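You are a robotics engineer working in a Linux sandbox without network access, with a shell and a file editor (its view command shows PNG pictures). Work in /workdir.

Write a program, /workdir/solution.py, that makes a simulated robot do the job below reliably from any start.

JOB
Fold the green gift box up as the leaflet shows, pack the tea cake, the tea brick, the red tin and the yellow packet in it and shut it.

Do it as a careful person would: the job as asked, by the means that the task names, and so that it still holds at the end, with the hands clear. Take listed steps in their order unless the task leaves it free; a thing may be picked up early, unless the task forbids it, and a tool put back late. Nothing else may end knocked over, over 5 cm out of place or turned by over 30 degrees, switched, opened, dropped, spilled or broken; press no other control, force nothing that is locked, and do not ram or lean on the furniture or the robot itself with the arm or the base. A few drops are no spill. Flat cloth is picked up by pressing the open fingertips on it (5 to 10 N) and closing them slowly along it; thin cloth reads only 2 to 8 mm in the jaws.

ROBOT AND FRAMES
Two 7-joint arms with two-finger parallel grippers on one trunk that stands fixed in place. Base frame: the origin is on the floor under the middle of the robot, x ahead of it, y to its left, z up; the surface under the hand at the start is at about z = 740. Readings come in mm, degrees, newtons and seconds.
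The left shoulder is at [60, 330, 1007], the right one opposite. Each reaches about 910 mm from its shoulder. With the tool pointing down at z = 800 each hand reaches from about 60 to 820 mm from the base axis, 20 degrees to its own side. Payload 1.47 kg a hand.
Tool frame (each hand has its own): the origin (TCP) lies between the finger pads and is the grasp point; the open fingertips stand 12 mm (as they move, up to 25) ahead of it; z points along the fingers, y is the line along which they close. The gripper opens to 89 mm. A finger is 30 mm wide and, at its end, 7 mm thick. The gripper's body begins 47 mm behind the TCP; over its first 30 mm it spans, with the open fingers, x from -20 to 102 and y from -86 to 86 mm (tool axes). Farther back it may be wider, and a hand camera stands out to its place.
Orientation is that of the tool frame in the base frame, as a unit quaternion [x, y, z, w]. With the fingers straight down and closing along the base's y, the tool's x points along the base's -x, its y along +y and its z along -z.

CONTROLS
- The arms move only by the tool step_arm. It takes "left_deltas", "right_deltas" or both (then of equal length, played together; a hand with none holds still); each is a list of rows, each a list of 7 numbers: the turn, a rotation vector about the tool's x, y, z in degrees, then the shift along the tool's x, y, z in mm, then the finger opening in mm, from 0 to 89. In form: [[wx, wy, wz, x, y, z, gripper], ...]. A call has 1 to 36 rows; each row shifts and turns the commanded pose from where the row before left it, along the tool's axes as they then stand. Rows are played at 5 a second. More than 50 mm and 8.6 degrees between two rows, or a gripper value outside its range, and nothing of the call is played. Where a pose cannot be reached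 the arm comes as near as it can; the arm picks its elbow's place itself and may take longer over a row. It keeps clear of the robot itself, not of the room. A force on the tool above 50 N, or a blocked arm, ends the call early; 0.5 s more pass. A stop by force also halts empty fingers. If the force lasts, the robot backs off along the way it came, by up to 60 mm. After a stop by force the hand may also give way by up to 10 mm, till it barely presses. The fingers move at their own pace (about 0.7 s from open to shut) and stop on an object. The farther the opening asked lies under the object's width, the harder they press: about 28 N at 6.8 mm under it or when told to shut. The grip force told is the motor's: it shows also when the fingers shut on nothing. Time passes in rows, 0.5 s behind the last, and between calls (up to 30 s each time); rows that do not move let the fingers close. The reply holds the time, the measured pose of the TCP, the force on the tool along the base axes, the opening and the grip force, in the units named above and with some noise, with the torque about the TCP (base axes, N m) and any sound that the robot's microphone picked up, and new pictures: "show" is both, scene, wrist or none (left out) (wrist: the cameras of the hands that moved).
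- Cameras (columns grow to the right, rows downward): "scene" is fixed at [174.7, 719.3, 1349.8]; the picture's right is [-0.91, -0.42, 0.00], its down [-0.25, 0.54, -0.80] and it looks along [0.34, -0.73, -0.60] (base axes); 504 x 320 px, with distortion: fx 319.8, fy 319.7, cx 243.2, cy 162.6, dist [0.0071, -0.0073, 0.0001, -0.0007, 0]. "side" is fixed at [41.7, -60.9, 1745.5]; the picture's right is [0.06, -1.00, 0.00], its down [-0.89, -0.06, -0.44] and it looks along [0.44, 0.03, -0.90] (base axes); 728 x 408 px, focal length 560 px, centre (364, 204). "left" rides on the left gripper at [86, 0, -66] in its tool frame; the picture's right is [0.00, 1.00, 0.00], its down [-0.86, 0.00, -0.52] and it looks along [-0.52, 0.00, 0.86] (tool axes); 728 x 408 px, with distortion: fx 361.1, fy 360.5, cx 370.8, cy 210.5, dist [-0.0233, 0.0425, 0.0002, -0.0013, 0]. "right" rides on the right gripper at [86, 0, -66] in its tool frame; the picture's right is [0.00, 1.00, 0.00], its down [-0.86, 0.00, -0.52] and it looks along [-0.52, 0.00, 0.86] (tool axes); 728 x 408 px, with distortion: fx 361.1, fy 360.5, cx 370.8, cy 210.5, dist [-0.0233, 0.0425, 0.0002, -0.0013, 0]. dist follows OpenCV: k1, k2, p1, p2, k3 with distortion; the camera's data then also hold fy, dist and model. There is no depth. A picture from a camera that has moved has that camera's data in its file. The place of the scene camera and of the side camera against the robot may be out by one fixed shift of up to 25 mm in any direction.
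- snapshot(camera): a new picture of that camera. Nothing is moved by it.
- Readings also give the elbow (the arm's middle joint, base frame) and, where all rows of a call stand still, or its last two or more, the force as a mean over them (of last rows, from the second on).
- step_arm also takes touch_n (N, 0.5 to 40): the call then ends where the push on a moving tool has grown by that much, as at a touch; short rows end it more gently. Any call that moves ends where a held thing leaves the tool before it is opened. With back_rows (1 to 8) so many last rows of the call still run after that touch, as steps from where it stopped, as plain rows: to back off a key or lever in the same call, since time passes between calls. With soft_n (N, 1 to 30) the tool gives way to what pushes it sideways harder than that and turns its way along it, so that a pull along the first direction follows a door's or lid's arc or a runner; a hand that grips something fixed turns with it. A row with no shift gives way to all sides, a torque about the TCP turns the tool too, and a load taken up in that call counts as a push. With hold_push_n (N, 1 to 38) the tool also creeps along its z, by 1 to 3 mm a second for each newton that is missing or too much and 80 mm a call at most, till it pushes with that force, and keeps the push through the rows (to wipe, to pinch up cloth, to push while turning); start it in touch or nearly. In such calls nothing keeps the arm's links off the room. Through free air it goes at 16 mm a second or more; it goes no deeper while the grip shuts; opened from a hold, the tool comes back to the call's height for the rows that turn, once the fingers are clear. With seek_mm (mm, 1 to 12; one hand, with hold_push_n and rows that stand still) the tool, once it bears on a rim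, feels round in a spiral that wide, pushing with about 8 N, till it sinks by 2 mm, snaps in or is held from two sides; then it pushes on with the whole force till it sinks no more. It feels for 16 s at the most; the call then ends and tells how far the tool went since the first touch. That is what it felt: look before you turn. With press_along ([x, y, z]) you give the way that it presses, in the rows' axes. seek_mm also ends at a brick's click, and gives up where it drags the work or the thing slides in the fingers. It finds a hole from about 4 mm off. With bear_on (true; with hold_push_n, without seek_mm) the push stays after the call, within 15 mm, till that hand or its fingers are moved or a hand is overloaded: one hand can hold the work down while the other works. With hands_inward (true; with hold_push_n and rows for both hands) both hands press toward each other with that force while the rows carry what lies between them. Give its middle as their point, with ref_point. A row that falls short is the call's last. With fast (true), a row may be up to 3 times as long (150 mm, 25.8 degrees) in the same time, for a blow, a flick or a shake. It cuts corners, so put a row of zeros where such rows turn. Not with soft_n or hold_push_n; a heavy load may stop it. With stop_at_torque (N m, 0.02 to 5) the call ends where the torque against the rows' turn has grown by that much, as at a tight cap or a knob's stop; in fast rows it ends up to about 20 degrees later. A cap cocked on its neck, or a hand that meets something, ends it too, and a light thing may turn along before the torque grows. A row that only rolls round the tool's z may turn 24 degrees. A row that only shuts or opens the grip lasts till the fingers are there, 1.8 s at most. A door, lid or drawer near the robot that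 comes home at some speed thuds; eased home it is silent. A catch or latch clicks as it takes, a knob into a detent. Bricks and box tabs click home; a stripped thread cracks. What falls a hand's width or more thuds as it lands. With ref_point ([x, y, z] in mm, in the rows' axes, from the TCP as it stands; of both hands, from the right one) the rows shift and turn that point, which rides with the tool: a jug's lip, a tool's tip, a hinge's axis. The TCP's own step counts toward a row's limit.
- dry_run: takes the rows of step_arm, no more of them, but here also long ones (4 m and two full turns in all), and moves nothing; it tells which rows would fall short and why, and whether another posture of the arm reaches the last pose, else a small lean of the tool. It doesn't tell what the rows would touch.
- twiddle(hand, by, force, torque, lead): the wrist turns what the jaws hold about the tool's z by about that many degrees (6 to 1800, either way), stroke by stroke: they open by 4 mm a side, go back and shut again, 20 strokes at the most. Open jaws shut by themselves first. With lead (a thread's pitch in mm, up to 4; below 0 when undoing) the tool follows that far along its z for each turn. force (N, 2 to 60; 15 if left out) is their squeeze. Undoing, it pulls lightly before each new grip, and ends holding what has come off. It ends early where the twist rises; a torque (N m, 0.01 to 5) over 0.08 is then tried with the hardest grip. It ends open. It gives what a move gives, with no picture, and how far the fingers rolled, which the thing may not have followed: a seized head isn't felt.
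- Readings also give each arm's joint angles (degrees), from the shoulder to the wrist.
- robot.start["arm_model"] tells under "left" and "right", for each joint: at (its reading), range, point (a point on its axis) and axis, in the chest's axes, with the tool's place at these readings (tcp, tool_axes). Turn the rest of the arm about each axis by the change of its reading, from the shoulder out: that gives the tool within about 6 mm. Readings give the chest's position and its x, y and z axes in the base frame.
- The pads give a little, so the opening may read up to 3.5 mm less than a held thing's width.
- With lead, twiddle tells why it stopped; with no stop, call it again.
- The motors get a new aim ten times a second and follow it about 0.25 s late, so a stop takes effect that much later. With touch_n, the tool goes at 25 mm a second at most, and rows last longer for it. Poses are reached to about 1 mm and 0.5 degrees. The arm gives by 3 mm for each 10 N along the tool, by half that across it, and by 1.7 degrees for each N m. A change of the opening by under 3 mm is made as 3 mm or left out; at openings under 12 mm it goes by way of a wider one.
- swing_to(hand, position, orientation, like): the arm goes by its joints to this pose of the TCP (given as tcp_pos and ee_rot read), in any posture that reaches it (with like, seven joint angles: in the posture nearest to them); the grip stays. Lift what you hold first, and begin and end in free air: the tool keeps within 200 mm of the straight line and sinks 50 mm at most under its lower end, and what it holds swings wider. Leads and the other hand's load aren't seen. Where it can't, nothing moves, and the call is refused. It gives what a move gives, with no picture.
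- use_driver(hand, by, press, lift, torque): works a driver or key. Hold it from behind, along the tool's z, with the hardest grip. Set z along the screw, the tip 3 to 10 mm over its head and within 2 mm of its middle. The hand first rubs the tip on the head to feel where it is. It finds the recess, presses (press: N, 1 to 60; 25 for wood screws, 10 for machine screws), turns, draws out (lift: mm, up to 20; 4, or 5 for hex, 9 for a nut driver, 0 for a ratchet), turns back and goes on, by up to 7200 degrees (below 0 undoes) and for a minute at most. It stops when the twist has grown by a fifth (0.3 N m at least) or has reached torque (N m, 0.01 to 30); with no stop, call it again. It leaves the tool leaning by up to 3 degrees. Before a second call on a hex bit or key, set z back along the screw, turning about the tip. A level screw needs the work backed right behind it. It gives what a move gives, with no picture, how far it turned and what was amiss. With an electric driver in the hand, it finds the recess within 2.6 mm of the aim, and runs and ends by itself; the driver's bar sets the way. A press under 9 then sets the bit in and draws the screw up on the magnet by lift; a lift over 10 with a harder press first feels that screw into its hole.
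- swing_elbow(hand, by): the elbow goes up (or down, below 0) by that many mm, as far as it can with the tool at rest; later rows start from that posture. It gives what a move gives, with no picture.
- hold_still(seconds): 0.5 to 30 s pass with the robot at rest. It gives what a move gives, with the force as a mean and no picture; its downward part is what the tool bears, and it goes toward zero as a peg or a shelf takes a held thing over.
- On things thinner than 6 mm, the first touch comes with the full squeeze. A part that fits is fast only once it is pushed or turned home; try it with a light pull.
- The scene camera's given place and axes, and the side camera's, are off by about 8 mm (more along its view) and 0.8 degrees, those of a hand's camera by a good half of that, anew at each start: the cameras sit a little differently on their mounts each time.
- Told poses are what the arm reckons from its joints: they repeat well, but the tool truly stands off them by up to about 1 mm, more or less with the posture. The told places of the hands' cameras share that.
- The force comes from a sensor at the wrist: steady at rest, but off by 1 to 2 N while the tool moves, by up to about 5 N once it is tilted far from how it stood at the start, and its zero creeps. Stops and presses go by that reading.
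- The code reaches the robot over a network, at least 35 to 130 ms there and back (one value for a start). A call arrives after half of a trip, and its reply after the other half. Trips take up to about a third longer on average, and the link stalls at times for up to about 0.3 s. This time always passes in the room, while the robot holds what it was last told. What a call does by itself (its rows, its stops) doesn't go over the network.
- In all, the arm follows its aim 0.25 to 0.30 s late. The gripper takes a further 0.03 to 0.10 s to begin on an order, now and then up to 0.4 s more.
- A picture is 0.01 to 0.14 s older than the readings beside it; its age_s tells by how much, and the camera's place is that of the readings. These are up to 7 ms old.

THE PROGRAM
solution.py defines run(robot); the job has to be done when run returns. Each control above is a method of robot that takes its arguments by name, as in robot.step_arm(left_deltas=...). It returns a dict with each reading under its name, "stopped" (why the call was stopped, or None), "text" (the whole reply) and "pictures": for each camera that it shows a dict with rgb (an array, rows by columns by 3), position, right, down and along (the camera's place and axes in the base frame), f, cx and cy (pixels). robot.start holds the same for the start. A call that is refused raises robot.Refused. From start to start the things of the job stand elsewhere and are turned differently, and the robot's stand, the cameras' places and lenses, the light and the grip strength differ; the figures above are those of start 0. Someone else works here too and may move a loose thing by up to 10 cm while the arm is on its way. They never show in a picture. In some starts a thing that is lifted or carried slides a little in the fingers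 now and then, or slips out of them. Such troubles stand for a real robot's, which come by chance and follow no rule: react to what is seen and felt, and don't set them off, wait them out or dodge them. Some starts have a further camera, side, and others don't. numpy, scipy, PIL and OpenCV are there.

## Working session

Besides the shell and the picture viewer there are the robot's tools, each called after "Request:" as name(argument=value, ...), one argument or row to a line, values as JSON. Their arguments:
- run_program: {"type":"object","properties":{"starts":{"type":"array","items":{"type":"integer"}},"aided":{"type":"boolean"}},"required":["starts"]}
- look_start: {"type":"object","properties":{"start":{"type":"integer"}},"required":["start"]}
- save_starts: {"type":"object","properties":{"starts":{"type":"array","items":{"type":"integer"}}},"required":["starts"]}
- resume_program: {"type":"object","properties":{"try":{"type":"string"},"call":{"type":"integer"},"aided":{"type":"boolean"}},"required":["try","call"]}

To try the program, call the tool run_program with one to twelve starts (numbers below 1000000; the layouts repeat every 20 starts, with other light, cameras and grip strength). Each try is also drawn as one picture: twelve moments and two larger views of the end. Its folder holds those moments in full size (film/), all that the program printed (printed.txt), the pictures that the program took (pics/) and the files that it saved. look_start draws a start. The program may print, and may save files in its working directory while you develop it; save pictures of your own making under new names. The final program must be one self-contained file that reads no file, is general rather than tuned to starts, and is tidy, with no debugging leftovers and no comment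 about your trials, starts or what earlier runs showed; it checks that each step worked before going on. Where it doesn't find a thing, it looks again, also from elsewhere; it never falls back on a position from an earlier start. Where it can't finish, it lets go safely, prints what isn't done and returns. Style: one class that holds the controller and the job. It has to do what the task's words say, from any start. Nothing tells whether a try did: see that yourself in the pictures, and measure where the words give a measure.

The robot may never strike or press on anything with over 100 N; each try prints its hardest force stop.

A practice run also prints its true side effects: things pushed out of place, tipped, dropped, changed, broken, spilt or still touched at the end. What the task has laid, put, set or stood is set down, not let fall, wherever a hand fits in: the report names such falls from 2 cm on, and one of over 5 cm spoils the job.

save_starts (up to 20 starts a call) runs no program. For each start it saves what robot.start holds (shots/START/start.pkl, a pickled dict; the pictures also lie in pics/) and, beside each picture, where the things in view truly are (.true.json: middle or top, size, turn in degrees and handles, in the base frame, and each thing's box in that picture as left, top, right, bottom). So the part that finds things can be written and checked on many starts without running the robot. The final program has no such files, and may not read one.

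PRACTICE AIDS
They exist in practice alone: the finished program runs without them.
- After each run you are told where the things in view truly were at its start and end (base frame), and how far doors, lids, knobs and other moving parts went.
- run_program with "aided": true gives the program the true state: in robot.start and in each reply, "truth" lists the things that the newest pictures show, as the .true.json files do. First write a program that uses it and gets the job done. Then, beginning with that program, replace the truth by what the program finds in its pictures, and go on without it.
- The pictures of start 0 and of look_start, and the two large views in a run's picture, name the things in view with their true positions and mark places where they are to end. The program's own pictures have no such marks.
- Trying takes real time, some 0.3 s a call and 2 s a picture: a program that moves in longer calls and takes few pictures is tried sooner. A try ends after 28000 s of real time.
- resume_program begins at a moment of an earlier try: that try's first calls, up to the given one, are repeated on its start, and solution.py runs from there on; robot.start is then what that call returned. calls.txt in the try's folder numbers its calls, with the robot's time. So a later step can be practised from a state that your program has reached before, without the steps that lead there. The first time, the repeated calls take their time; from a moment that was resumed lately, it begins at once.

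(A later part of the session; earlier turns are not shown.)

Request:
run_program(
  starts=[302,303,306,309,310,312,317,319,321,338,347,365],
  aided=false,
)

```text
start 302: the program ran to its end; ended at 1074 s after 463 calls; force stops 0; side effects: none; picture: runs/092_start302/film.png
truly, at the start (base frame, mm): green gift box middle [430.0, -12.0, 741.0], turned -21.0 degrees; tea cake middle [576.0, 400.0, 750.0], turned 164.0 degrees; green gift box inside top [430.0, -10.0, 743.0], turned -21.0 degrees; tea brick middle [398.0, -318.0, 749.0], turned 10.0 degrees; red tin middle [366.0, 346.0, 750.0], turned -71.0 degrees; yellow packet middle [565.0, -194.0, 750.0], turned 84.0 degrees; green gift box left lid wing middle [409.0, 218.0, 741.0], turned to 0.0 degrees (shut 90.0, open 0.0); green gift box lid middle [502.0, 180.0, 741.0], turned to 0.0 degrees (shut 90.0, open 0.0); green gift box left back ear middle [364.0, 125.0, 741.0], turned to 0.0 degrees (shut 90.0, open 0.0); green gift box back wall middle [467.0, 87.0, 741.0], turned to -0.0 degrees (shut 90.0, open 0.0); green gift box wall top middle [383.0, -136.0, 741.0], turned to -0.0 degrees (shut 90.0, open 0.0); green gift box right front ear middle [495.0, -151.0, 741.0], turned to -0.0 degrees (shut 90.0, open 0.0); green gift box inner wall middle [374.0, -160.0, 741.0], turned to 0.0 degrees (shut 90.0, open 0.0); green gift box front wall middle [393.0, -111.0, 741.0], turned to -0.0 degrees (shut 90.0, open 0.0); green gift box lid flap middle [535.0, 269.0, 741.0], turned to 0.0 degrees (shut 90.0, open 0.0); green gift box right lid wing middle [597.0, 148.0, 741.0], turned to 0.0 degrees (shut 90.0, open 0.0)
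truly, at the end (base frame, mm): green gift box middle [439.0, -8.0, 741.0], turned -19.0 degrees; green gift box inside top [439.0, -7.0, 743.0], turned -19.0 degrees; tea brick middle [465.0, -47.0, 752.0], turned 71.0 degrees; red tin middle [416.0, 37.0, 753.0], turned -6.0 degrees; yellow packet middle [487.0, 17.0, 753.0], turned 71.0 degrees; green gift box wall top middle [414.0, -83.0, 789.0], turned to 84.9 degrees (shut 90.0, open 0.0); green gift box right front ear middle [468.0, -101.0, 765.0], turned to 89.6 degrees (shut 90.0, open 0.0); green gift box front wall middle [413.0, -86.0, 765.0], turned to 89.4 degrees (shut 90.0, open 0.0); green gift box left back ear middle [407.0, 85.0, 765.0], turned to 90.0 degrees (shut 90.0, open 0.0); green gift box inner wall middle [415.0, -79.0, 766.0], turned to 94.2 degrees (shut 90.0, open 0.0); green gift box lid flap middle [416.0, -76.0, 763.0], turned to 88.4 degrees (shut 90.0, open 0.0); green gift box back wall middle [465.0, 69.0, 765.0], turned to 90.5 degrees (shut 90.0, open 0.0); green gift box left front ear middle [359.0, -64.0, 765.0], turned to 89.6 degrees (shut 90.0, open 0.0); green gift box right back ear middle [521.0, 46.0, 765.0], turned to 91.3 degrees (shut 90.0, open 0.0); green gift box right side middle [521.0, -36.0, 765.0], turned to 89.5 degrees (shut 90.0, open 0.0)
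truly, parts that move: green gift box left lid wing turns from 90 (shut) to 0 (open) degrees: 0 at the start, 0 to 145.1 on the way, 87.7 at the end; green gift box lid turns from 90 (shut) to 0 (open) degrees: 0 at the start, -0.9 to 92 on the way, 92 at the end; green gift box left back ear turns from 90 (shut) to 0 (open) degrees: 0 at the start, -48 to 156.6 on the way, 90 at the end; green gift box back wall turns from 90 (shut) to 0 (open) degrees: -0 at the start, -0.9 to 90.6 on the way, 90.5 at the end; green gift box wall top turns from 90 (shut) to 0 (open) degrees: -0 at the start, -0 to 84.9 on the way, 84.9 at the end; green gift box right front ear turns from 90 (shut) to 0 (open) degrees: -0 at the start, -42.8 to 153.4 on the way, 89.6 at the end; green gift box inner wall turns from 90 (shut) to 0 (open) degrees: 0 at the start, 0 to 109 on the way, 94.2 at the end; green gift box front wall turns from 90 (shut) to 0 (open) degrees: -0 at the start, -0.2 to 90.6 on the way, 89.4 at the end
The box is folded, packed and shut.

start 303: the program ran to its end; ended at 1166 s after 484 calls; force stops 0; side effects: none; picture: runs/092_start303/film.png
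truly, at the start (base frame, mm): green gift box middle [448.0, 26.0, 741.0], turned 178.0 degrees; tea cake middle [452.0, 403.0, 750.0], turned -1.0 degrees; green gift box inside top [448.0, 24.0, 743.0], turned 178.0 degrees; tea brick middle [576.0, -296.0, 749.0], turned -21.0 degrees; red tin middle [374.0, 318.0, 750.0], turned 95.0 degrees; yellow packet middle [369.0, -419.0, 750.0], turned -163.0 degrees; green gift box inner wall middle [455.0, 184.0, 741.0], turned to 0.0 degrees (shut 90.0, open 0.0); green gift box wall top middle [454.0, 158.0, 741.0], turned to -0.0 degrees (shut 90.0, open 0.0); green gift box front wall middle [452.0, 131.0, 741.0], turned to -0.0 degrees (shut 90.0, open 0.0); green gift box right front ear middle [343.0, 138.0, 741.0], turned to -0.0 degrees (shut 90.0, open 0.0); green gift box lid middle [439.0, -179.0, 741.0], turned to 0.0 degrees (shut 90.0, open 0.0); green gift box back wall middle [443.0, -80.0, 741.0], turned to -0.0 degrees (shut 90.0, open 0.0); green gift box left lid wing middle [539.0, -187.0, 741.0], turned to 0.0 degrees (shut 90.0, open 0.0); green gift box right lid wing middle [339.0, -178.0, 741.0], turned to 0.0 degrees (shut 90.0, open 0.0); green gift box left front ear middle [562.0, 128.0, 741.0], turned to -0.0 degrees (shut 90.0, open 0.0); green gift box left back ear middle [553.0, -84.0, 741.0], turned to 0.0 degrees (shut 90.0, open 0.0)
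truly, at the end (base frame, mm): green gift box middle [456.0, 20.0, 741.0], turned 180.0 degrees; tea cake middle [493.0, 54.0, 753.0], turned 10.0 degrees; green gift box inside top [456.0, 18.0, 743.0], turned 180.0 degrees; red tin middle [494.0, -16.0, 753.0], turned 141.0 degrees; yellow packet middle [421.0, -19.0, 753.0], turned 90.0 degrees; green gift box wall top middle [457.0, 98.0, 789.0], turned to 87.7 degrees (shut 90.0, open 0.0); green gift box front wall middle [457.0, 101.0, 765.0], turned to 89.4 degrees (shut 90.0, open 0.0); green gift box right front ear middle [399.0, 98.0, 765.0], turned to 89.6 degrees (shut 90.0, open 0.0); green gift box inner wall middle [457.0, 94.0, 766.0], turned to 91.4 degrees (shut 90.0, open 0.0); green gift box lid flap middle [457.0, 91.0, 763.0], turned to 88.3 degrees (shut 90.0, open 0.0); green gift box left front ear middle [514.0, 98.0, 765.0], turned to 89.6 degrees (shut 90.0, open 0.0); green gift box back wall middle [456.0, -62.0, 765.0], turned to 90.5 degrees (shut 90.0, open 0.0); green gift box right back ear middle [395.0, -58.0, 765.0], turned to 91.2 degrees (shut 90.0, open 0.0); green gift box left back ear middle [516.0, -59.0, 765.0], turned to 90.1 degrees (shut 90.0, open 0.0); green gift box lid middle [456.0, 15.0, 785.0], turned to 92.0 degrees (shut 90.0, open 0.0)
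truly, parts that move: green gift box inner wall turns from 90 (shut) to 0 (open) degrees: 0 at the start, 0 to 107.4 on the way, 91.4 at the end; green gift box wall top turns from 90 (shut) to 0 (open) degrees: -0 at the start, -0 to 98.1 on the way, 87.7 at the end; green gift box front wall turns from 90 (shut) to 0 (open) degrees: -0 at the start, -0.2 to 90.6 on the way, 89.4 at the end; green gift box right front ear turns from 90 (shut) to 0 (open) degrees: -0 at the start, -54.7 to 155.3 on the way, 89.6 at the end; green gift box lid turns from 90 (shut) to 0 (open) degrees: 0 at the start, -0.8 to 92 on the way, 92 at the end; green gift box back wall turns from 90 (shut) to 0 (open) degrees: -0 at the start, -0.7 to 90.6 on the way, 90.5 at the end; green gift box left lid wing turns from 90 (shut) to 0 (open) degrees: 0 at the start, 0 to 144.9 on the way, 87.7 at the end; green gift box right lid wing turns from 90 (shut) to 0 (open) degrees: 0 at the start, 0 to 147.3 on the way, 87.7 at the end
Trouble while trying to pack the tea cake: the tea cake is not between the fingers.
The box is folded, packed and shut.

start 306: the program ran to its end; ended at 1214 s after 535 calls; force stops 0; side effects: none; picture: runs/092_start306/film.png
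truly, at the start (base frame, mm): green gift box middle [349.0, 91.0, 741.0], turned -165.0 degrees; tea cake middle [471.0, 429.0, 750.0], turned -97.0 degrees; green gift box inside top [349.0, 90.0, 743.0], turned -165.0 degrees; tea brick middle [277.0, -245.0, 749.0], turned 121.0 degrees; red tin middle [351.0, 355.0, 750.0], turned -97.0 degrees; yellow packet middle [303.0, -339.0, 750.0], turned -128.0 degrees; green gift box left front ear middle [427.0, 224.0, 741.0], turned to -0.0 degrees (shut 90.0, open 0.0); green gift box back wall middle [376.0, -10.0, 741.0], turned to -0.0 degrees (shut 90.0, open 0.0); green gift box lid middle [403.0, -107.0, 741.0], turned to 0.0 degrees (shut 90.0, open 0.0); green gift box right lid wing middle [307.0, -136.0, 741.0], turned to 0.0 degrees (shut 90.0, open 0.0); green gift box left lid wing middle [500.0, -84.0, 741.0], turned to 0.0 degrees (shut 90.0, open 0.0); green gift box inner wall middle [308.0, 244.0, 741.0], turned to 0.0 degrees (shut 90.0, open 0.0); green gift box right back ear middle [270.0, -39.0, 741.0], turned to 0.0 degrees (shut 90.0, open 0.0); green gift box left back ear middle [482.0, 19.0, 741.0], turned to 0.0 degrees (shut 90.0, open 0.0); green gift box wall top middle [314.0, 219.0, 741.0], turned to -0.0 degrees (shut 90.0, open 0.0); green gift box front wall middle [321.0, 193.0, 741.0], turned to -0.0 degrees (shut 90.0, open 0.0)
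truly, at the end (base frame, mm): green gift box middle [425.0, 39.0, 741.0], turned -161.0 degrees; tea cake middle [449.0, 81.0, 753.0], turned -123.0 degrees; green gift box inside top [426.0, 38.0, 743.0], turned -161.0 degrees; tea brick middle [380.0, 56.0, 752.0], turned -71.0 degrees; red tin middle [474.0, 16.0, 753.0], turned 12.0 degrees; yellow packet middle [403.0, -5.0, 753.0], turned -161.0 degrees; green gift box wall top middle [399.0, 114.0, 789.0], turned to 88.7 degrees (shut 90.0, open 0.0); green gift box left front ear middle [454.0, 132.0, 765.0], turned to 89.6 degrees (shut 90.0, open 0.0); green gift box front wall middle [398.0, 117.0, 765.0], turned to 89.4 degrees (shut 90.0, open 0.0); green gift box inner wall middle [401.0, 110.0, 766.0], turned to 90.4 degrees (shut 90.0, open 0.0); green gift box lid flap middle [402.0, 107.0, 763.0], turned to 88.4 degrees (shut 90.0, open 0.0); green gift box right front ear middle [345.0, 95.0, 765.0], turned to 89.6 degrees (shut 90.0, open 0.0); green gift box left side middle [507.0, 68.0, 765.0], turned to 89.5 degrees (shut 90.0, open 0.0); green gift box left lid wing middle [504.0, 64.0, 767.0], turned to 87.7 degrees (shut 90.0, open 0.0); green gift box right back ear middle [393.0, -52.0, 765.0], turned to 94.9 degrees (shut 90.0, open 0.0); green gift box lid middle [427.0, 35.0, 785.0], turned to 91.9 degrees (shut 90.0, open 0.0)
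truly, parts that move: green gift box left front ear turns from 90 (shut) to 0 (open) degrees: -0 at the start, -37.9 to 152.1 on the way, 89.6 at the end; green gift box back wall turns from 90 (shut) to 0 (open) degrees: -0 at the start, -0.5 to 90.6 on the way, 90.5 at the end; green gift box lid turns from 90 (shut) to 0 (open) degrees: 0 at the start, -1.1 to 91.9 on the way, 91.9 at the end; green gift box right lid wing turns from 90 (shut) to 0 (open) degrees: 0 at the start, 0 to 144.7 on the way, 87.8 at the end; green gift box left lid wing turns from 90 (shut) to 0 (open) degrees: 0 at the start, 0 to 145.7 on the way, 87.7 at the end; green gift box inner wall turns from 90 (shut) to 0 (open) degrees: 0 at the start, 0 to 108.4 on the way, 90.4 at the end; green gift box right back ear turns from 90 (shut) to 0 (open) degrees: 0 at the start, -56.5 to 162.2 on the way, 94.9 at the end; green gift box left back ear turns from 90 (shut) to 0 (open) degrees: 0 at the start, -37.8 to 153 on the way, 90.6 at the end
The box is folded, packed and shut.

start 309: the program ran to its end; ended at 1155 s after 494 calls; force stops 0; side effects: none; picture: runs/092_start309/film.png
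truly, at the start (base frame, mm): green gift box middle [487.0, 138.0, 741.0], turned 172.0 degrees; tea cake middle [585.0, 487.0, 750.0], turned 109.0 degrees; green gift box inside top [487.0, 136.0, 743.0], turned 172.0 degrees; tea brick middle [709.0, -243.0, 749.0], turned -151.0 degrees; red tin middle [487.0, 417.0, 750.0], turned -170.0 degrees; yellow packet middle [540.0, -285.0, 750.0], turned 57.0 degrees; green gift box lid middle [458.0, -65.0, 741.0], turned to -0.0 degrees (shut 90.0, open 0.0); green gift box lid flap middle [445.0, -160.0, 741.0], turned to 0.0 degrees (shut 90.0, open 0.0); green gift box right lid wing middle [359.0, -54.0, 741.0], turned to 0.0 degrees (shut 90.0, open 0.0); green gift box left lid wing middle [557.0, -82.0, 741.0], turned to 0.0 degrees (shut 90.0, open 0.0); green gift box back wall middle [472.0, 34.0, 741.0], turned to -0.0 degrees (shut 90.0, open 0.0); green gift box right front ear middle [393.0, 260.0, 741.0], turned to -0.0 degrees (shut 90.0, open 0.0); green gift box right back ear middle [363.0, 50.0, 741.0], turned to 0.0 degrees (shut 90.0, open 0.0); green gift box left back ear middle [581.0, 19.0, 741.0], turned to 0.0 degrees (shut 90.0, open 0.0); green gift box inner wall middle [509.0, 295.0, 741.0], turned to 0.0 degrees (shut 90.0, open 0.0); green gift box wall top middle [505.0, 269.0, 741.0], turned to -0.0 degrees (shut 90.0, open 0.0)
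truly, at the end (base frame, mm): green gift box middle [503.0, 137.0, 741.0], turned 171.0 degrees; tea cake middle [545.0, 166.0, 753.0], turned 145.0 degrees; green gift box inside top [503.0, 136.0, 743.0], turned 171.0 degrees; tea brick middle [471.0, 172.0, 752.0], turned -99.0 degrees; green gift box wall top middle [514.0, 215.0, 789.0], turned to 88.3 degrees (shut 90.0, open 0.0); green gift box right front ear middle [458.0, 223.0, 765.0], turned to 89.6 degrees (shut 90.0, open 0.0); green gift box front wall middle [515.0, 218.0, 765.0], turned to 89.4 degrees (shut 90.0, open 0.0); green gift box inner wall middle [514.0, 211.0, 766.0], turned to 90.8 degrees (shut 90.0, open 0.0); green gift box lid flap middle [513.0, 208.0, 763.0], turned to 87.9 degrees (shut 90.0, open 0.0); green gift box left front ear middle [571.0, 206.0, 765.0], turned to 89.6 degrees (shut 90.0, open 0.0); green gift box right side middle [417.0, 150.0, 765.0], turned to 89.6 degrees (shut 90.0, open 0.0); green gift box right lid wing middle [421.0, 147.0, 767.0], turned to 87.8 degrees (shut 90.0, open 0.0); green gift box lid middle [502.0, 132.0, 785.0], turned to 92.4 degrees (shut 90.0, open 0.0); green gift box left lid wing middle [584.0, 122.0, 767.0], turned to 87.7 degrees (shut 90.0, open 0.0); green gift box left side middle [589.0, 124.0, 765.0], turned to 89.5 degrees (shut 90.0, open 0.0); green gift box right back ear middle [432.0, 70.0, 765.0], turned to 92.8 degrees (shut 90.0, open 0.0)
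truly, parts that move: green gift box lid turns from 90 (shut) to 0 (open) degrees: -0 at the start, -0.8 to 92.4 on the way, 92.4 at the end; green gift box lid flap turns from 90 (shut) to 0 (open) degrees: 0 at the start, 0 to 141.1 on the way, 87.9 at the end; green gift box right lid wing turns from 90 (shut) to 0 (open) degrees: 0 at the start, 0 to 143.1 on the way, 87.8 at the end; green gift box left lid wing turns from 90 (shut) to 0 (open) degrees: 0 at the start, 0 to 144.7 on the way, 87.7 at the end; green gift box back wall turns from 90 (shut) to 0 (open) degrees: -0 at the start, -0.7 to 90.6 on the way, 90.1 at the end; green gift box right front ear turns from 90 (shut) to 0 (open) degrees: -0 at the start, -53.1 to 152.1 on the way, 89.6 at the end; green gift box right back ear turns from 90 (shut) to 0 (open) degrees: 0 at the start, -53.1 to 159.3 on the way, 92.8 at the end; green gift box left back ear turns from 90 (shut) to 0 (open) degrees: 0 at the start, -32.3 to 154.3 on the way, 89.8 at the end
The box is folded, packed and shut.

start 310: the program ran to its end; ended at 1103 s after 472 calls; force stops 0; side effects: none; picture: runs/092_start310/film.png
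truly, at the start (base frame, mm): green gift box middle [506.0, 77.0, 741.0], turned 174.0 degrees; tea cake middle [635.0, 419.0, 750.0], turned -40.0 degrees; green gift box inside top [506.0, 75.0, 743.0], turned 174.0 degrees; tea brick middle [616.0, -298.0, 749.0], turned -143.0 degrees; red tin middle [544.0, 364.0, 750.0], turned 26.0 degrees; yellow packet middle [414.0, -298.0, 750.0], turned 106.0 degrees; green gift box lid flap middle [474.0, -222.0, 741.0], turned to 0.0 degrees (shut 90.0, open 0.0); green gift box right lid wing middle [384.0, -120.0, 741.0], turned to 0.0 degrees (shut 90.0, open 0.0); green gift box lid middle [484.0, -127.0, 741.0], turned to 0.0 degrees (shut 90.0, open 0.0); green gift box left lid wing middle [583.0, -141.0, 741.0], turned to 0.0 degrees (shut 90.0, open 0.0); green gift box back wall middle [495.0, -28.0, 741.0], turned to -0.0 degrees (shut 90.0, open 0.0); green gift box right back ear middle [385.0, -16.0, 741.0], turned to 0.0 degrees (shut 90.0, open 0.0); green gift box left back ear middle [604.0, -39.0, 741.0], turned to 0.0 degrees (shut 90.0, open 0.0); green gift box right front ear middle [408.0, 195.0, 741.0], turned to -0.0 degrees (shut 90.0, open 0.0); green gift box wall top middle [520.0, 208.0, 741.0], turned to -0.0 degrees (shut 90.0, open 0.0); green gift box front wall middle [517.0, 181.0, 741.0], turned to -0.0 degrees (shut 90.0, open 0.0)
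truly, at the end (base frame, mm): green gift box middle [513.0, 73.0, 741.0], turned 175.0 degrees; tea cake middle [551.0, 103.0, 753.0], turned -90.0 degrees; green gift box inside top [513.0, 71.0, 743.0], turned 175.0 degrees; tea brick middle [478.0, 110.0, 752.0], turned -95.0 degrees; red tin middle [546.0, 34.0, 753.0], turned 21.0 degrees; yellow packet middle [472.0, 43.0, 753.0], turned 85.0 degrees; green gift box wall top middle [520.0, 151.0, 789.0], turned to 89.4 degrees (shut 90.0, open 0.0); green gift box right front ear middle [463.0, 157.0, 765.0], turned to 89.6 degrees (shut 90.0, open 0.0); green gift box front wall middle [520.0, 155.0, 765.0], turned to 89.4 degrees (shut 90.0, open 0.0); green gift box inner wall middle [520.0, 148.0, 765.0], turned to 89.8 degrees (shut 90.0, open 0.0); green gift box lid flap middle [519.0, 144.0, 763.0], turned to 88.3 degrees (shut 90.0, open 0.0); green gift box left front ear middle [577.0, 146.0, 765.0], turned to 89.6 degrees (shut 90.0, open 0.0); green gift box right side middle [426.0, 81.0, 765.0], turned to 89.4 degrees (shut 90.0, open 0.0); green gift box right lid wing middle [430.0, 78.0, 767.0], turned to 87.7 degrees (shut 90.0, open 0.0); green gift box lid middle [512.0, 69.0, 785.0], turned to 92.0 degrees (shut 90.0, open 0.0); green gift box left lid wing middle [595.0, 63.0, 767.0], turned to 87.7 degrees (shut 90.0, open 0.0)
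truly, parts that move: green gift box lid flap turns from 90 (shut) to 0 (open) degrees: 0 at the start, 0 to 140.1 on the way, 88.3 at the end; green gift box right lid wing turns from 90 (shut) to 0 (open) degrees: 0 at the start, 0 to 143.1 on the way, 87.7 at the end; green gift box lid turns from 90 (shut) to 0 (open) degrees: 0 at the start, -1.1 to 92 on the way, 92 at the end; green gift box left lid wing turns from 90 (shut) to 0 (open) degrees: 0 at the start, 0 to 146.5 on the way, 87.7 at the end; green gift box back wall turns from 90 (shut) to 0 (open) degrees: -0 at the start, -0.4 to 90.6 on the way, 90.5 at the end; green gift box right back ear turns from 90 (shut) to 0 (open) degrees: 0 at the start, -51.3 to 156.1 on the way, 90.1 at the end; green gift box left back ear turns from 90 (shut) to 0 (open) degrees: 0 at the start, -29.6 to 155.5 on the way, 91.3 at the end; green gift box right front ear turns from 90 (shut) to 0 (open) degrees: -0 at the start, -51.3 to 153.5 on the way, 89.6 at the end
The box is folded, packed and shut.

start 312: the program ran to its end; ended at 1235 s after 512 calls; force stops 0; side effects: none; picture: runs/092_start312/film.png
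truly, at the start (base frame, mm): green gift box middle [528.0, -16.0, 741.0], turned -163.0 degrees; tea cake middle [430.0, 251.0, 750.0], turned 19.0 degrees; green gift box inside top [528.0, -17.0, 743.0], turned -163.0 degrees; tea brick middle [418.0, -522.0, 749.0], turned -88.0 degrees; red tin middle [541.0, 360.0, 750.0], turned -34.0 degrees; yellow packet middle [409.0, -325.0, 750.0], turned -169.0 degrees; green gift box inner wall middle [482.0, 136.0, 741.0], turned to 0.0 degrees (shut 90.0, open 0.0); green gift box wall top middle [490.0, 111.0, 741.0], turned to -0.0 degrees (shut 90.0, open 0.0); green gift box front wall middle [497.0, 85.0, 741.0], turned to -0.0 degrees (shut 90.0, open 0.0); green gift box right front ear middle [391.0, 55.0, 741.0], turned to -0.0 degrees (shut 90.0, open 0.0); green gift box left front ear middle [602.0, 119.0, 741.0], turned to -0.0 degrees (shut 90.0, open 0.0); green gift box right lid wing middle [492.0, -244.0, 741.0], turned to 0.0 degrees (shut 90.0, open 0.0); green gift box right back ear middle [453.0, -148.0, 741.0], turned to 0.0 degrees (shut 90.0, open 0.0); green gift box right side middle [422.0, -48.0, 741.0], turned to 0.0 degrees (shut 90.0, open 0.0); green gift box left side middle [633.0, 16.0, 741.0], turned to 0.0 degrees (shut 90.0, open 0.0); green gift box lid middle [587.0, -212.0, 741.0], turned to 0.0 degrees (shut 90.0, open 0.0)
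truly, at the end (base frame, mm): green gift box middle [492.0, 20.0, 741.0], turned -167.0 degrees; tea cake middle [519.0, 61.0, 753.0], turned 77.0 degrees; green gift box inside top [493.0, 18.0, 743.0], turned -167.0 degrees; tea brick middle [448.0, 40.0, 752.0], turned -77.0 degrees; red tin middle [535.0, -6.0, 753.0], turned -20.0 degrees; yellow packet middle [465.0, -29.0, 753.0], turned 13.0 degrees; green gift box wall top middle [475.0, 97.0, 788.0], turned to 91.2 degrees (shut 90.0, open 0.0); green gift box front wall middle [474.0, 100.0, 765.0], turned to 89.4 degrees (shut 90.0, open 0.0); green gift box left front ear middle [531.0, 109.0, 765.0], turned to 89.6 degrees (shut 90.0, open 0.0); green gift box inner wall middle [476.0, 93.0, 765.0], turned to 87.9 degrees (shut 90.0, open 0.0); green gift box lid flap middle [477.0, 90.0, 763.0], turned to 88.4 degrees (shut 90.0, open 0.0); green gift box right front ear middle [419.0, 84.0, 765.0], turned to 89.6 degrees (shut 90.0, open 0.0); green gift box right back ear middle [451.0, -68.0, 765.0], turned to 92.6 degrees (shut 90.0, open 0.0); green gift box back wall middle [510.0, -59.0, 765.0], turned to 90.5 degrees (shut 90.0, open 0.0); green gift box lid middle [494.0, 16.0, 785.0], turned to 91.9 degrees (shut 90.0, open 0.0)
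truly, parts that move: green gift box inner wall turns from 90 (shut) to 0 (open) degrees: 0 at the start, -0.1 to 108.7 on the way, 87.9 at the end; green gift box wall top turns from 90 (shut) to 0 (open) degrees: -0 at the start, -0 to 97.8 on the way, 91.2 at the end; green gift box front wall turns from 90 (shut) to 0 (open) degrees: -0 at the start, -0.1 to 90.6 on the way, 89.4 at the end; green gift box right front ear turns from 90 (shut) to 0 (open) degrees: -0 at the start, -51.5 to 156.1 on the way, 89.6 at the end; green gift box left front ear turns from 90 (shut) to 0 (open) degrees: -0 at the start, -51.6 to 148.6 on the way, 89.6 at the end; green gift box right lid wing turns from 90 (shut) to 0 (open) degrees: 0 at the start, 0 to 143.5 on the way, 87.7 at the end; green gift box right back ear turns from 90 (shut) to 0 (open) degrees: 0 at the start, -51.5 to 157.9 on the way, 92.6 at the end; green gift box right side turns from 90 (shut) to 0 (open) degrees: 0 at the start, 0 to 152.5 on the way, 89.6 at the end
The box is folded, packed and shut.

start 317: the program ran to its end; ended at 1294 s after 552 calls; force stops 1, the hardest at 50 N; side effects: none; picture: runs/092_start317/film.png
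truly, at the start (base frame, mm): green gift box middle [443.0, 172.0, 741.0], turned 167.0 degrees; tea cake middle [468.0, 458.0, 750.0], turned 158.0 degrees; green gift box inside top [442.0, 171.0, 743.0], turned 167.0 degrees; tea brick middle [418.0, -206.0, 749.0], turned 11.0 degrees; red tin middle [286.0, 424.0, 750.0], turned -150.0 degrees; yellow packet middle [266.0, -248.0, 750.0], turned 90.0 degrees; green gift box inner wall middle [479.0, 327.0, 741.0], turned to 0.0 degrees (shut 90.0, open 0.0); green gift box wall top middle [473.0, 301.0, 741.0], turned to -0.0 degrees (shut 90.0, open 0.0); green gift box right front ear middle [360.0, 302.0, 741.0], turned to -0.0 degrees (shut 90.0, open 0.0); green gift box left lid wing middle [492.0, -54.0, 741.0], turned to 0.0 degrees (shut 90.0, open 0.0); green gift box front wall middle [467.0, 275.0, 741.0], turned to -0.0 degrees (shut 90.0, open 0.0); green gift box lid middle [395.0, -27.0, 741.0], turned to 0.0 degrees (shut 90.0, open 0.0); green gift box left back ear middle [525.0, 45.0, 741.0], turned to 0.0 degrees (shut 90.0, open 0.0); green gift box back wall middle [418.0, 70.0, 741.0], turned to -0.0 degrees (shut 90.0, open 0.0); green gift box lid flap middle [373.0, -120.0, 741.0], turned to 0.0 degrees (shut 90.0, open 0.0); green gift box right lid wing middle [297.0, -7.0, 741.0], turned to 0.0 degrees (shut 90.0, open 0.0)
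truly, at the end (base frame, mm): green gift box middle [485.0, 165.0, 741.0], turned 171.0 degrees; tea cake middle [524.0, 193.0, 753.0], turned -167.0 degrees; green gift box inside top [485.0, 164.0, 743.0], turned 171.0 degrees; tea brick middle [455.0, 205.0, 752.0], turned 80.0 degrees; red tin middle [514.0, 124.0, 753.0], turned -114.0 degrees; yellow packet middle [443.0, 135.0, 753.0], turned 80.0 degrees; green gift box wall top middle [498.0, 243.0, 789.0], turned to 88.1 degrees (shut 90.0, open 0.0); green gift box right front ear middle [441.0, 252.0, 765.0], turned to 89.6 degrees (shut 90.0, open 0.0); green gift box front wall middle [498.0, 246.0, 765.0], turned to 89.4 degrees (shut 90.0, open 0.0); green gift box inner wall middle [497.0, 239.0, 766.0], turned to 91.0 degrees (shut 90.0, open 0.0); green gift box lid flap middle [497.0, 236.0, 763.0], turned to 88.3 degrees (shut 90.0, open 0.0); green gift box left front ear middle [555.0, 233.0, 765.0], turned to 89.6 degrees (shut 90.0, open 0.0); green gift box right side middle [399.0, 180.0, 765.0], turned to 89.4 degrees (shut 90.0, open 0.0); green gift box right lid wing middle [403.0, 177.0, 767.0], turned to 87.7 degrees (shut 90.0, open 0.0); green gift box lid middle [484.0, 161.0, 785.0], turned to 92.0 degrees (shut 90.0, open 0.0); green gift box left lid wing middle [566.0, 150.0, 767.0], turned to 87.7 degrees (shut 90.0, open 0.0)
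truly, parts that move: green gift box inner wall turns from 90 (shut) to 0 (open) degrees: 0 at the start, 0 to 108.3 on the way, 91 at the end; green gift box wall top turns from 90 (shut) to 0 (open) degrees: -0 at the start, -0.1 to 97.5 on the way, 88.1 at the end; green gift box right front ear turns from 90 (shut) to 0 (open) degrees: -0 at the start, -49.7 to 152.6 on the way, 89.6 at the end; green gift box left lid wing turns from 90 (shut) to 0 (open) degrees: 0 at the start, 0 to 146.3 on the way, 87.7 at the end; green gift box front wall turns from 90 (shut) to 0 (open) degrees: -0 at the start, -0.1 to 90.5 on the way, 89.4 at the end; green gift box lid turns from 90 (shut) to 0 (open) degrees: 0 at the start, -1 to 92 on the way, 92 at the end; green gift box left back ear turns from 90 (shut) to 0 (open) degrees: 0 at the start, -33.8 to 148.1 on the way, 90 at the end; green gift box back wall turns from 90 (shut) to 0 (open) degrees: -0 at the start, -0.7 to 90.5 on the way, 90.5 at the end
Trouble while trying to raise the right side: a hand met too much resistance.
The box is folded, packed and shut.

start 319: the program ran to its end; ended at 1192 s after 513 calls; force stops 0; side effects: none; picture: runs/092_start319/film.png
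truly, at the start (base frame, mm): green gift box middle [414.0, 21.0, 741.0], turned -21.0 degrees; tea cake middle [642.0, 427.0, 750.0], turned 126.0 degrees; green gift box inside top [414.0, 22.0, 743.0], turned -21.0 degrees; tea brick middle [333.0, -417.0, 749.0], turned -167.0 degrees; red tin middle [335.0, 464.0, 750.0], turned -125.0 degrees; yellow packet middle [366.0, -264.0, 750.0], turned 141.0 degrees; green gift box left lid wing middle [395.0, 251.0, 741.0], turned to 0.0 degrees (shut 90.0, open 0.0); green gift box lid flap middle [522.0, 301.0, 741.0], turned to 0.0 degrees (shut 90.0, open 0.0); green gift box lid middle [488.0, 212.0, 741.0], turned to 0.0 degrees (shut 90.0, open 0.0); green gift box left back ear middle [349.0, 158.0, 741.0], turned to 0.0 degrees (shut 90.0, open 0.0); green gift box back wall middle [452.0, 119.0, 741.0], turned to -0.0 degrees (shut 90.0, open 0.0); green gift box right lid wing middle [582.0, 179.0, 741.0], turned to 0.0 degrees (shut 90.0, open 0.0); green gift box wall top middle [366.0, -102.0, 741.0], turned to -0.0 degrees (shut 90.0, open 0.0); green gift box inner wall middle [356.0, -127.0, 741.0], turned to 0.0 degrees (shut 90.0, open 0.0); green gift box front wall middle [376.0, -77.0, 741.0], turned to -0.0 degrees (shut 90.0, open 0.0); green gift box right front ear middle [477.0, -119.0, 741.0], turned to -0.0 degrees (shut 90.0, open 0.0)
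truly, at the end (base frame, mm): green gift box middle [440.0, 2.0, 741.0], turned -11.0 degrees; tea cake middle [400.0, -23.0, 753.0], turned 70.0 degrees; green gift box inside top [440.0, 4.0, 743.0], turned -11.0 degrees; red tin middle [413.0, 43.0, 753.0], turned -136.0 degrees; yellow packet middle [483.0, 26.0, 753.0], turned 169.0 degrees; green gift box wall top middle [425.0, -75.0, 789.0], turned to 87.8 degrees (shut 90.0, open 0.0); green gift box left back ear middle [395.0, 90.0, 765.0], turned to 91.4 degrees (shut 90.0, open 0.0); green gift box right front ear middle [481.0, -86.0, 765.0], turned to 89.6 degrees (shut 90.0, open 0.0); green gift box back wall middle [455.0, 82.0, 765.0], turned to 90.6 degrees (shut 90.0, open 0.0); green gift box front wall middle [424.0, -78.0, 765.0], turned to 89.4 degrees (shut 90.0, open 0.0); green gift box inner wall middle [425.0, -71.0, 766.0], turned to 91.3 degrees (shut 90.0, open 0.0); green gift box lid flap middle [426.0, -68.0, 763.0], turned to 88.4 degrees (shut 90.0, open 0.0); green gift box left front ear middle [368.0, -64.0, 765.0], turned to 89.6 degrees (shut 90.0, open 0.0); green gift box right back ear middle [514.0, 66.0, 765.0], turned to 92.5 degrees (shut 90.0, open 0.0); green gift box lid middle [441.0, 7.0, 785.0], turned to 91.9 degrees (shut 90.0, open 0.0)
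truly, parts that move: green gift box left lid wing turns from 90 (shut) to 0 (open) degrees: 0 at the start, 0 to 144.3 on the way, 87.7 at the end; green gift box lid flap turns from 90 (shut) to 0 (open) degrees: 0 at the start, 0 to 141.7 on the way, 88.4 at the end; green gift box lid turns from 90 (shut) to 0 (open) degrees: 0 at the start, -0.9 to 91.9 on the way, 91.9 at the end; green gift box left back ear turns from 90 (shut) to 0 (open) degrees: 0 at the start, -51.3 to 164.7 on the way, 91.4 at the end; green gift box back wall turns from 90 (shut) to 0 (open) degrees: -0 at the start, -1.6 to 90.6 on the way, 90.6 at the end; green gift box right lid wing turns from 90 (shut) to 0 (open) degrees: 0 at the start, 0 to 145.9 on the way, 87.7 at the end; green gift box wall top turns from 90 (shut) to 0 (open) degrees: -0 at the start, -0 to 96.8 on the way, 87.8 at the end; green gift box inner wall turns from 90 (shut) to 0 (open) degrees: 0 at the start, 0 to 109.6 on the way, 91.3 at the end
The box is folded, packed and shut.

start 321: the program ran to its end; ended at 1266 s after 525 calls; force stops 1, the hardest at 50 N; side effects: none; picture: runs/092_start321/film.png
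truly, at the start (base frame, mm): green gift box middle [548.0, 58.0, 741.0], turned 164.0 degrees; tea cake middle [720.0, 302.0, 750.0], turned 33.0 degrees; green gift box inside top [548.0, 57.0, 743.0], turned 164.0 degrees; tea brick middle [694.0, -191.0, 749.0], turned 78.0 degrees; red tin middle [496.0, 517.0, 750.0], turned 180.0 degrees; yellow packet middle [651.0, -279.0, 750.0], turned 97.0 degrees; green gift box lid middle [493.0, -139.0, 741.0], turned to 0.0 degrees (shut 90.0, open 0.0); green gift box right lid wing middle [396.0, -116.0, 741.0], turned to 0.0 degrees (shut 90.0, open 0.0); green gift box back wall middle [520.0, -43.0, 741.0], turned to -0.0 degrees (shut 90.0, open 0.0); green gift box right back ear middle [414.0, -13.0, 741.0], turned to 0.0 degrees (shut 90.0, open 0.0); green gift box lid flap middle [468.0, -231.0, 741.0], turned to 0.0 degrees (shut 90.0, open 0.0); green gift box left lid wing middle [589.0, -169.0, 741.0], turned to 0.0 degrees (shut 90.0, open 0.0); green gift box right front ear middle [471.0, 191.0, 741.0], turned to -0.0 degrees (shut 90.0, open 0.0); green gift box left back ear middle [626.0, -72.0, 741.0], turned to 0.0 degrees (shut 90.0, open 0.0); green gift box inner wall middle [591.0, 211.0, 741.0], turned to 0.0 degrees (shut 90.0, open 0.0); green gift box wall top middle [584.0, 186.0, 741.0], turned to -0.0 degrees (shut 90.0, open 0.0)
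truly, at the end (base frame, mm): green gift box middle [531.0, 49.0, 741.0], turned 166.0 degrees; tea cake middle [575.0, 72.0, 753.0], turned 19.0 degrees; green gift box inside top [531.0, 48.0, 743.0], turned 166.0 degrees; tea brick middle [501.0, 93.0, 752.0], turned 76.0 degrees; red tin middle [560.0, 6.0, 753.0], turned 166.0 degrees; yellow packet middle [487.0, 24.0, 753.0], turned 76.0 degrees; green gift box right front ear middle [495.0, 140.0, 765.0], turned to 89.6 degrees (shut 90.0, open 0.0); green gift box wall top middle [550.0, 126.0, 789.0], turned to 88.6 degrees (shut 90.0, open 0.0); green gift box front wall middle [551.0, 129.0, 765.0], turned to 89.4 degrees (shut 90.0, open 0.0); green gift box inner wall middle [549.0, 122.0, 766.0], turned to 90.6 degrees (shut 90.0, open 0.0); green gift box lid flap middle [549.0, 119.0, 763.0], turned to 88.3 degrees (shut 90.0, open 0.0); green gift box right side middle [447.0, 71.0, 765.0], turned to 89.4 degrees (shut 90.0, open 0.0); green gift box right lid wing middle [450.0, 67.0, 767.0], turned to 87.7 degrees (shut 90.0, open 0.0); green gift box left front ear middle [606.0, 112.0, 765.0], turned to 89.6 degrees (shut 90.0, open 0.0); green gift box lid middle [530.0, 45.0, 785.0], turned to 92.0 degrees (shut 90.0, open 0.0); green gift box back wall middle [511.0, -29.0, 765.0], turned to 90.5 degrees (shut 90.0, open 0.0)
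truly, parts that move: green gift box lid turns from 90 (shut) to 0 (open) degrees: 0 at the start, -0.9 to 92 on the way, 92 at the end; green gift box right lid wing turns from 90 (shut) to 0 (open) degrees: 0 at the start, 0 to 143.7 on the way, 87.7 at the end; green gift box back wall turns from 90 (shut) to 0 (open) degrees: -0 at the start, -0.8 to 90.5 on the way, 90.5 at the end; green gift box right back ear turns from 90 (shut) to 0 (open) degrees: 0 at the start, -47.1 to 157.6 on the way, 90 at the end; green gift box lid flap turns from 90 (shut) to 0 (open) degrees: 0 at the start, 0 to 142.2 on the way, 88.3 at the end; green gift box left lid wing turns from 90 (shut) to 0 (open) degrees: 0 at the start, 0 to 147 on the way, 87.7 at the end; green gift box right front ear turns from 90 (shut) to 0 (open) degrees: -0 at the start, -47.2 to 150.9 on the way, 89.6 at the end; green gift box left back ear turns from 90 (shut) to 0 (open) degrees: 0 at the start, -49.9 to 154.6 on the way, 90 at the end
Trouble while trying to raise the right side: a hand met too much resistance.
The box is folded, packed and shut.

start 338: the program ran to its end; ended at 1269 s after 536 calls; force stops 0; side effects: none; picture: runs/092_start338/film.png
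truly, at the start (base frame, mm): green gift box middle [455.0, 59.0, 741.0], turned -149.0 degrees; tea cake middle [747.0, 229.0, 750.0], turned -170.0 degrees; green gift box inside top [456.0, 58.0, 743.0], turned -149.0 degrees; tea brick middle [559.0, -300.0, 749.0], turned -109.0 degrees; red tin middle [619.0, 279.0, 750.0], turned -66.0 degrees; yellow packet middle [652.0, -260.0, 750.0], turned 59.0 degrees; green gift box right lid wing middle [479.0, -171.0, 741.0], turned to 0.0 degrees (shut 90.0, open 0.0); green gift box lid flap middle [612.0, -198.0, 741.0], turned to 0.0 degrees (shut 90.0, open 0.0); green gift box lid middle [562.0, -116.0, 741.0], turned to 0.0 degrees (shut 90.0, open 0.0); green gift box left front ear middle [493.0, 208.0, 741.0], turned to -0.0 degrees (shut 90.0, open 0.0); green gift box right back ear middle [416.0, -88.0, 741.0], turned to 0.0 degrees (shut 90.0, open 0.0); green gift box back wall middle [510.0, -31.0, 741.0], turned to -0.0 degrees (shut 90.0, open 0.0); green gift box left lid wing middle [649.0, -66.0, 741.0], turned to 0.0 degrees (shut 90.0, open 0.0); green gift box inner wall middle [372.0, 194.0, 741.0], turned to 0.0 degrees (shut 90.0, open 0.0); green gift box wall top middle [386.0, 172.0, 741.0], turned to -0.0 degrees (shut 90.0, open 0.0); green gift box front wall middle [400.0, 149.0, 741.0], turned to -0.0 degrees (shut 90.0, open 0.0)
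truly, at the end (base frame, mm): green gift box middle [478.0, 58.0, 741.0], turned -160.0 degrees; tea cake middle [501.0, 99.0, 753.0], turned -105.0 degrees; green gift box inside top [478.0, 56.0, 743.0], turned -160.0 degrees; tea brick middle [433.0, 71.0, 752.0], turned -70.0 degrees; red tin middle [525.0, 35.0, 753.0], turned -46.0 degrees; green gift box wall top middle [451.0, 132.0, 789.0], turned to 88.3 degrees (shut 90.0, open 0.0); green gift box left front ear middle [505.0, 151.0, 765.0], turned to 89.6 degrees (shut 90.0, open 0.0); green gift box front wall middle [450.0, 135.0, 765.0], turned to 89.4 degrees (shut 90.0, open 0.0); green gift box inner wall middle [452.0, 128.0, 766.0], turned to 90.8 degrees (shut 90.0, open 0.0); green gift box lid flap middle [453.0, 125.0, 763.0], turned to 88.3 degrees (shut 90.0, open 0.0); green gift box right front ear middle [397.0, 112.0, 765.0], turned to 89.6 degrees (shut 90.0, open 0.0); green gift box lid middle [479.0, 53.0, 785.0], turned to 92.0 degrees (shut 90.0, open 0.0); green gift box left side middle [559.0, 87.0, 765.0], turned to 89.4 degrees (shut 90.0, open 0.0); green gift box left lid wing middle [556.0, 83.0, 767.0], turned to 87.7 degrees (shut 90.0, open 0.0); green gift box right back ear middle [447.0, -36.0, 765.0], turned to 90.0 degrees (shut 90.0, open 0.0); green gift box right lid wing middle [400.0, 28.0, 767.0], turned to 87.7 degrees (shut 90.0, open 0.0)
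truly, parts that move: green gift box right lid wing turns from 90 (shut) to 0 (open) degrees: 0 at the start, 0 to 144 on the way, 87.7 at the end; green gift box lid flap turns from 90 (shut) to 0 (open) degrees: 0 at the start, 0 to 146.4 on the way, 88.3 at the end; green gift box lid turns from 90 (shut) to 0 (open) degrees: 0 at the start, -0.9 to 92 on the way, 92 at the end; green gift box left front ear turns from 90 (shut) to 0 (open) degrees: -0 at the start, -36.9 to 151.7 on the way, 89.6 at the end; green gift box right back ear turns from 90 (shut) to 0 (open) degrees: 0 at the start, -46 to 154.7 on the way, 90 at the end; green gift box back wall turns from 90 (shut) to 0 (open) degrees: -0 at the start, -0.8 to 90.5 on the way, 90.5 at the end; green gift box left lid wing turns from 90 (shut) to 0 (open) degrees: 0 at the start, 0 to 146.5 on the way, 87.7 at the end; green gift box inner wall turns from 90 (shut) to 0 (open) degrees: 0 at the start, 0 to 107 on the way, 90.8 at the end
Trouble while trying to make room: the tea brick is not between the fingers.
The box is folded, packed and shut.

start 347: the program ran to its end; ended at 1167 s after 494 calls; force stops 0; side effects: none; picture: runs/092_start347/film.png
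truly, at the start (base frame, mm): green gift box middle [527.0, 160.0, 741.0], turned 169.0 degrees; tea cake middle [485.0, 462.0, 750.0], turned -17.0 degrees; green gift box inside top [526.0, 158.0, 743.0], turned 169.0 degrees; tea brick middle [686.0, -163.0, 749.0], turned 86.0 degrees; red tin middle [595.0, 412.0, 750.0], turned 107.0 degrees; yellow packet middle [327.0, -131.0, 750.0], turned 113.0 degrees; green gift box right lid wing middle [388.0, -25.0, 741.0], turned to 0.0 degrees (shut 90.0, open 0.0); green gift box lid middle [487.0, -41.0, 741.0], turned to 0.0 degrees (shut 90.0, open 0.0); green gift box right back ear middle [398.0, 79.0, 741.0], turned to 0.0 degrees (shut 90.0, open 0.0); green gift box lid flap middle [468.0, -135.0, 741.0], turned to 0.0 degrees (shut 90.0, open 0.0); green gift box back wall middle [506.0, 57.0, 741.0], turned to -0.0 degrees (shut 90.0, open 0.0); green gift box right front ear middle [440.0, 287.0, 741.0], turned to -0.0 degrees (shut 90.0, open 0.0); green gift box right side middle [419.0, 182.0, 741.0], turned to 0.0 degrees (shut 90.0, open 0.0); green gift box left lid wing middle [584.0, -64.0, 741.0], turned to 0.0 degrees (shut 90.0, open 0.0); green gift box front wall middle [547.0, 263.0, 741.0], turned to -0.0 degrees (shut 90.0, open 0.0); green gift box wall top middle [552.0, 290.0, 741.0], turned to -0.0 degrees (shut 90.0, open 0.0)
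truly, at the end (base frame, mm): green gift box middle [539.0, 155.0, 741.0], turned 171.0 degrees; tea cake middle [580.0, 180.0, 753.0], turned 18.0 degrees; green gift box inside top [538.0, 154.0, 743.0], turned 171.0 degrees; tea brick middle [508.0, 193.0, 752.0], turned 81.0 degrees; red tin middle [569.0, 113.0, 753.0], turned 98.0 degrees; yellow packet middle [497.0, 125.0, 753.0], turned 170.0 degrees; green gift box right front ear middle [495.0, 242.0, 765.0], turned to 89.6 degrees (shut 90.0, open 0.0); green gift box wall top middle [551.0, 233.0, 789.0], turned to 88.6 degrees (shut 90.0, open 0.0); green gift box front wall middle [552.0, 236.0, 765.0], turned to 89.4 degrees (shut 90.0, open 0.0); green gift box inner wall middle [551.0, 229.0, 766.0], turned to 90.6 degrees (shut 90.0, open 0.0); green gift box lid flap middle [550.0, 226.0, 763.0], turned to 88.3 degrees (shut 90.0, open 0.0); green gift box right side middle [453.0, 169.0, 765.0], turned to 89.4 degrees (shut 90.0, open 0.0); green gift box right lid wing middle [457.0, 166.0, 767.0], turned to 87.7 degrees (shut 90.0, open 0.0); green gift box left front ear middle [608.0, 223.0, 765.0], turned to 89.6 degrees (shut 90.0, open 0.0); green gift box lid middle [538.0, 151.0, 785.0], turned to 92.0 degrees (shut 90.0, open 0.0); green gift box left lid wing middle [620.0, 140.0, 767.0], turned to 87.7 degrees (shut 90.0, open 0.0)
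truly, parts that move: green gift box right lid wing turns from 90 (shut) to 0 (open) degrees: 0 at the start, 0 to 145.2 on the way, 87.7 at the end; green gift box lid turns from 90 (shut) to 0 (open) degrees: 0 at the start, -0.8 to 92 on the way, 92 at the end; green gift box right back ear turns from 90 (shut) to 0 (open) degrees: 0 at the start, -52.7 to 155.7 on the way, 90 at the end; green gift box lid flap turns from 90 (shut) to 0 (open) degrees: 0 at the start, 0 to 141.8 on the way, 88.3 at the end; green gift box back wall turns from 90 (shut) to 0 (open) degrees: -0 at the start, -0.5 to 90.6 on the way, 90.5 at the end; green gift box right front ear turns from 90 (shut) to 0 (open) degrees: -0 at the start, -52.7 to 152.1 on the way, 89.6 at the end; green gift box right side turns from 90 (shut) to 0 (open) degrees: 0 at the start, 0 to 152.8 on the way, 89.4 at the end; green gift box left lid wing turns from 90 (shut) to 0 (open) degrees: 0 at the start, 0 to 147.3 on the way, 87.7 at the end
The box is folded, packed and shut.

start 365: the program ran to its end; ended at 1261 s after 552 calls; force stops 1, the hardest at 50 N; side effects: none; picture: runs/092_start365/film.png
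truly, at the start (base frame, mm): green gift box middle [578.0, 104.0, 741.0], turned 174.0 degrees; tea cake middle [712.0, 323.0, 750.0], turned 124.0 degrees; green gift box inside top [578.0, 103.0, 743.0], turned 174.0 degrees; tea brick middle [567.0, -281.0, 749.0], turned -18.0 degrees; red tin middle [539.0, 417.0, 750.0], turned 171.0 degrees; yellow packet middle [513.0, -400.0, 750.0], turned -26.0 degrees; green gift box right front ear middle [480.0, 223.0, 741.0], turned to -0.0 degrees (shut 90.0, open 0.0); green gift box right side middle [468.0, 116.0, 741.0], turned to 0.0 degrees (shut 90.0, open 0.0); green gift box right lid wing middle [456.0, -92.0, 741.0], turned to 0.0 degrees (shut 90.0, open 0.0); green gift box right back ear middle [457.0, 12.0, 741.0], turned to 0.0 degrees (shut 90.0, open 0.0); green gift box front wall middle [589.0, 209.0, 741.0], turned to -0.0 degrees (shut 90.0, open 0.0); green gift box wall top middle [592.0, 236.0, 741.0], turned to -0.0 degrees (shut 90.0, open 0.0); green gift box inner wall middle [595.0, 262.0, 741.0], turned to 0.0 degrees (shut 90.0, open 0.0); green gift box lid middle [555.0, -100.0, 741.0], turned to 0.0 degrees (shut 90.0, open 0.0); green gift box lid flap middle [545.0, -195.0, 741.0], turned to 0.0 degrees (shut 90.0, open 0.0); green gift box back wall middle [566.0, 0.0, 741.0], turned to -0.0 degrees (shut 90.0, open 0.0)
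truly, at the end (base frame, mm): green gift box middle [536.0, 95.0, 741.0], turned -180.0 degrees; tea cake middle [574.0, 128.0, 753.0], turned 124.0 degrees; green gift box inside top [536.0, 93.0, 743.0], turned -180.0 degrees; tea brick middle [499.0, 128.0, 752.0], turned 90.0 degrees; yellow packet middle [500.0, 58.0, 753.0], turned 0.0 degrees; green gift box wall top middle [536.0, 173.0, 789.0], turned to 88.0 degrees (shut 90.0, open 0.0); green gift box right front ear middle [478.0, 173.0, 765.0], turned to 89.6 degrees (shut 90.0, open 0.0); green gift box front wall middle [536.0, 177.0, 765.0], turned to 89.4 degrees (shut 90.0, open 0.0); green gift box inner wall middle [536.0, 169.0, 766.0], turned to 91.1 degrees (shut 90.0, open 0.0); green gift box lid flap middle [536.0, 166.0, 763.0], turned to 88.3 degrees (shut 90.0, open 0.0); green gift box left front ear middle [593.0, 173.0, 765.0], turned to 89.6 degrees (shut 90.0, open 0.0); green gift box right side middle [449.0, 95.0, 765.0], turned to 89.4 degrees (shut 90.0, open 0.0); green gift box right lid wing middle [453.0, 92.0, 767.0], turned to 87.7 degrees (shut 90.0, open 0.0); green gift box lid middle [536.0, 90.0, 785.0], turned to 92.0 degrees (shut 90.0, open 0.0); green gift box left lid wing middle [619.0, 93.0, 767.0], turned to 87.7 degrees (shut 90.0, open 0.0); green gift box left side middle [623.0, 95.0, 765.0], turned to 89.4 degrees (shut 90.0, open 0.0)
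truly, parts that move: green gift box right front ear turns from 90 (shut) to 0 (open) degrees: -0 at the start, -48.9 to 149.4 on the way, 89.6 at the end; green gift box right side turns from 90 (shut) to 0 (open) degrees: 0 at the start, 0 to 151.8 on the way, 89.4 at the end; green gift box right lid wing turns from 90 (shut) to 0 (open) degrees: 0 at the start, 0 to 143.8 on the way, 87.7 at the end; green gift box right back ear turns from 90 (shut) to 0 (open) degrees: 0 at the start, -48.9 to 158.1 on the way, 90.2 at the end; green gift box front wall turns from 90 (shut) to 0 (open) degrees: -0 at the start, -0.2 to 90.6 on the way, 89.4 at the end; green gift box wall top turns from 90 (shut) to 0 (open) degrees: -0 at the start, -0.2 to 97.9 on the way, 88 at the end; green gift box inner wall turns from 90 (shut) to 0 (open) degrees: 0 at the start, 0 to 108 on the way, 91.1 at the end; green gift box lid turns from 90 (shut) to 0 (open) degrees: 0 at the start, -1 to 92 on the way, 92 at the end
Trouble while trying to raise the right side: a hand met too much resistance.
Trouble while trying to pack the red tin: the red tin is not between the fingers.
The box is folded, packed and shut.
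```

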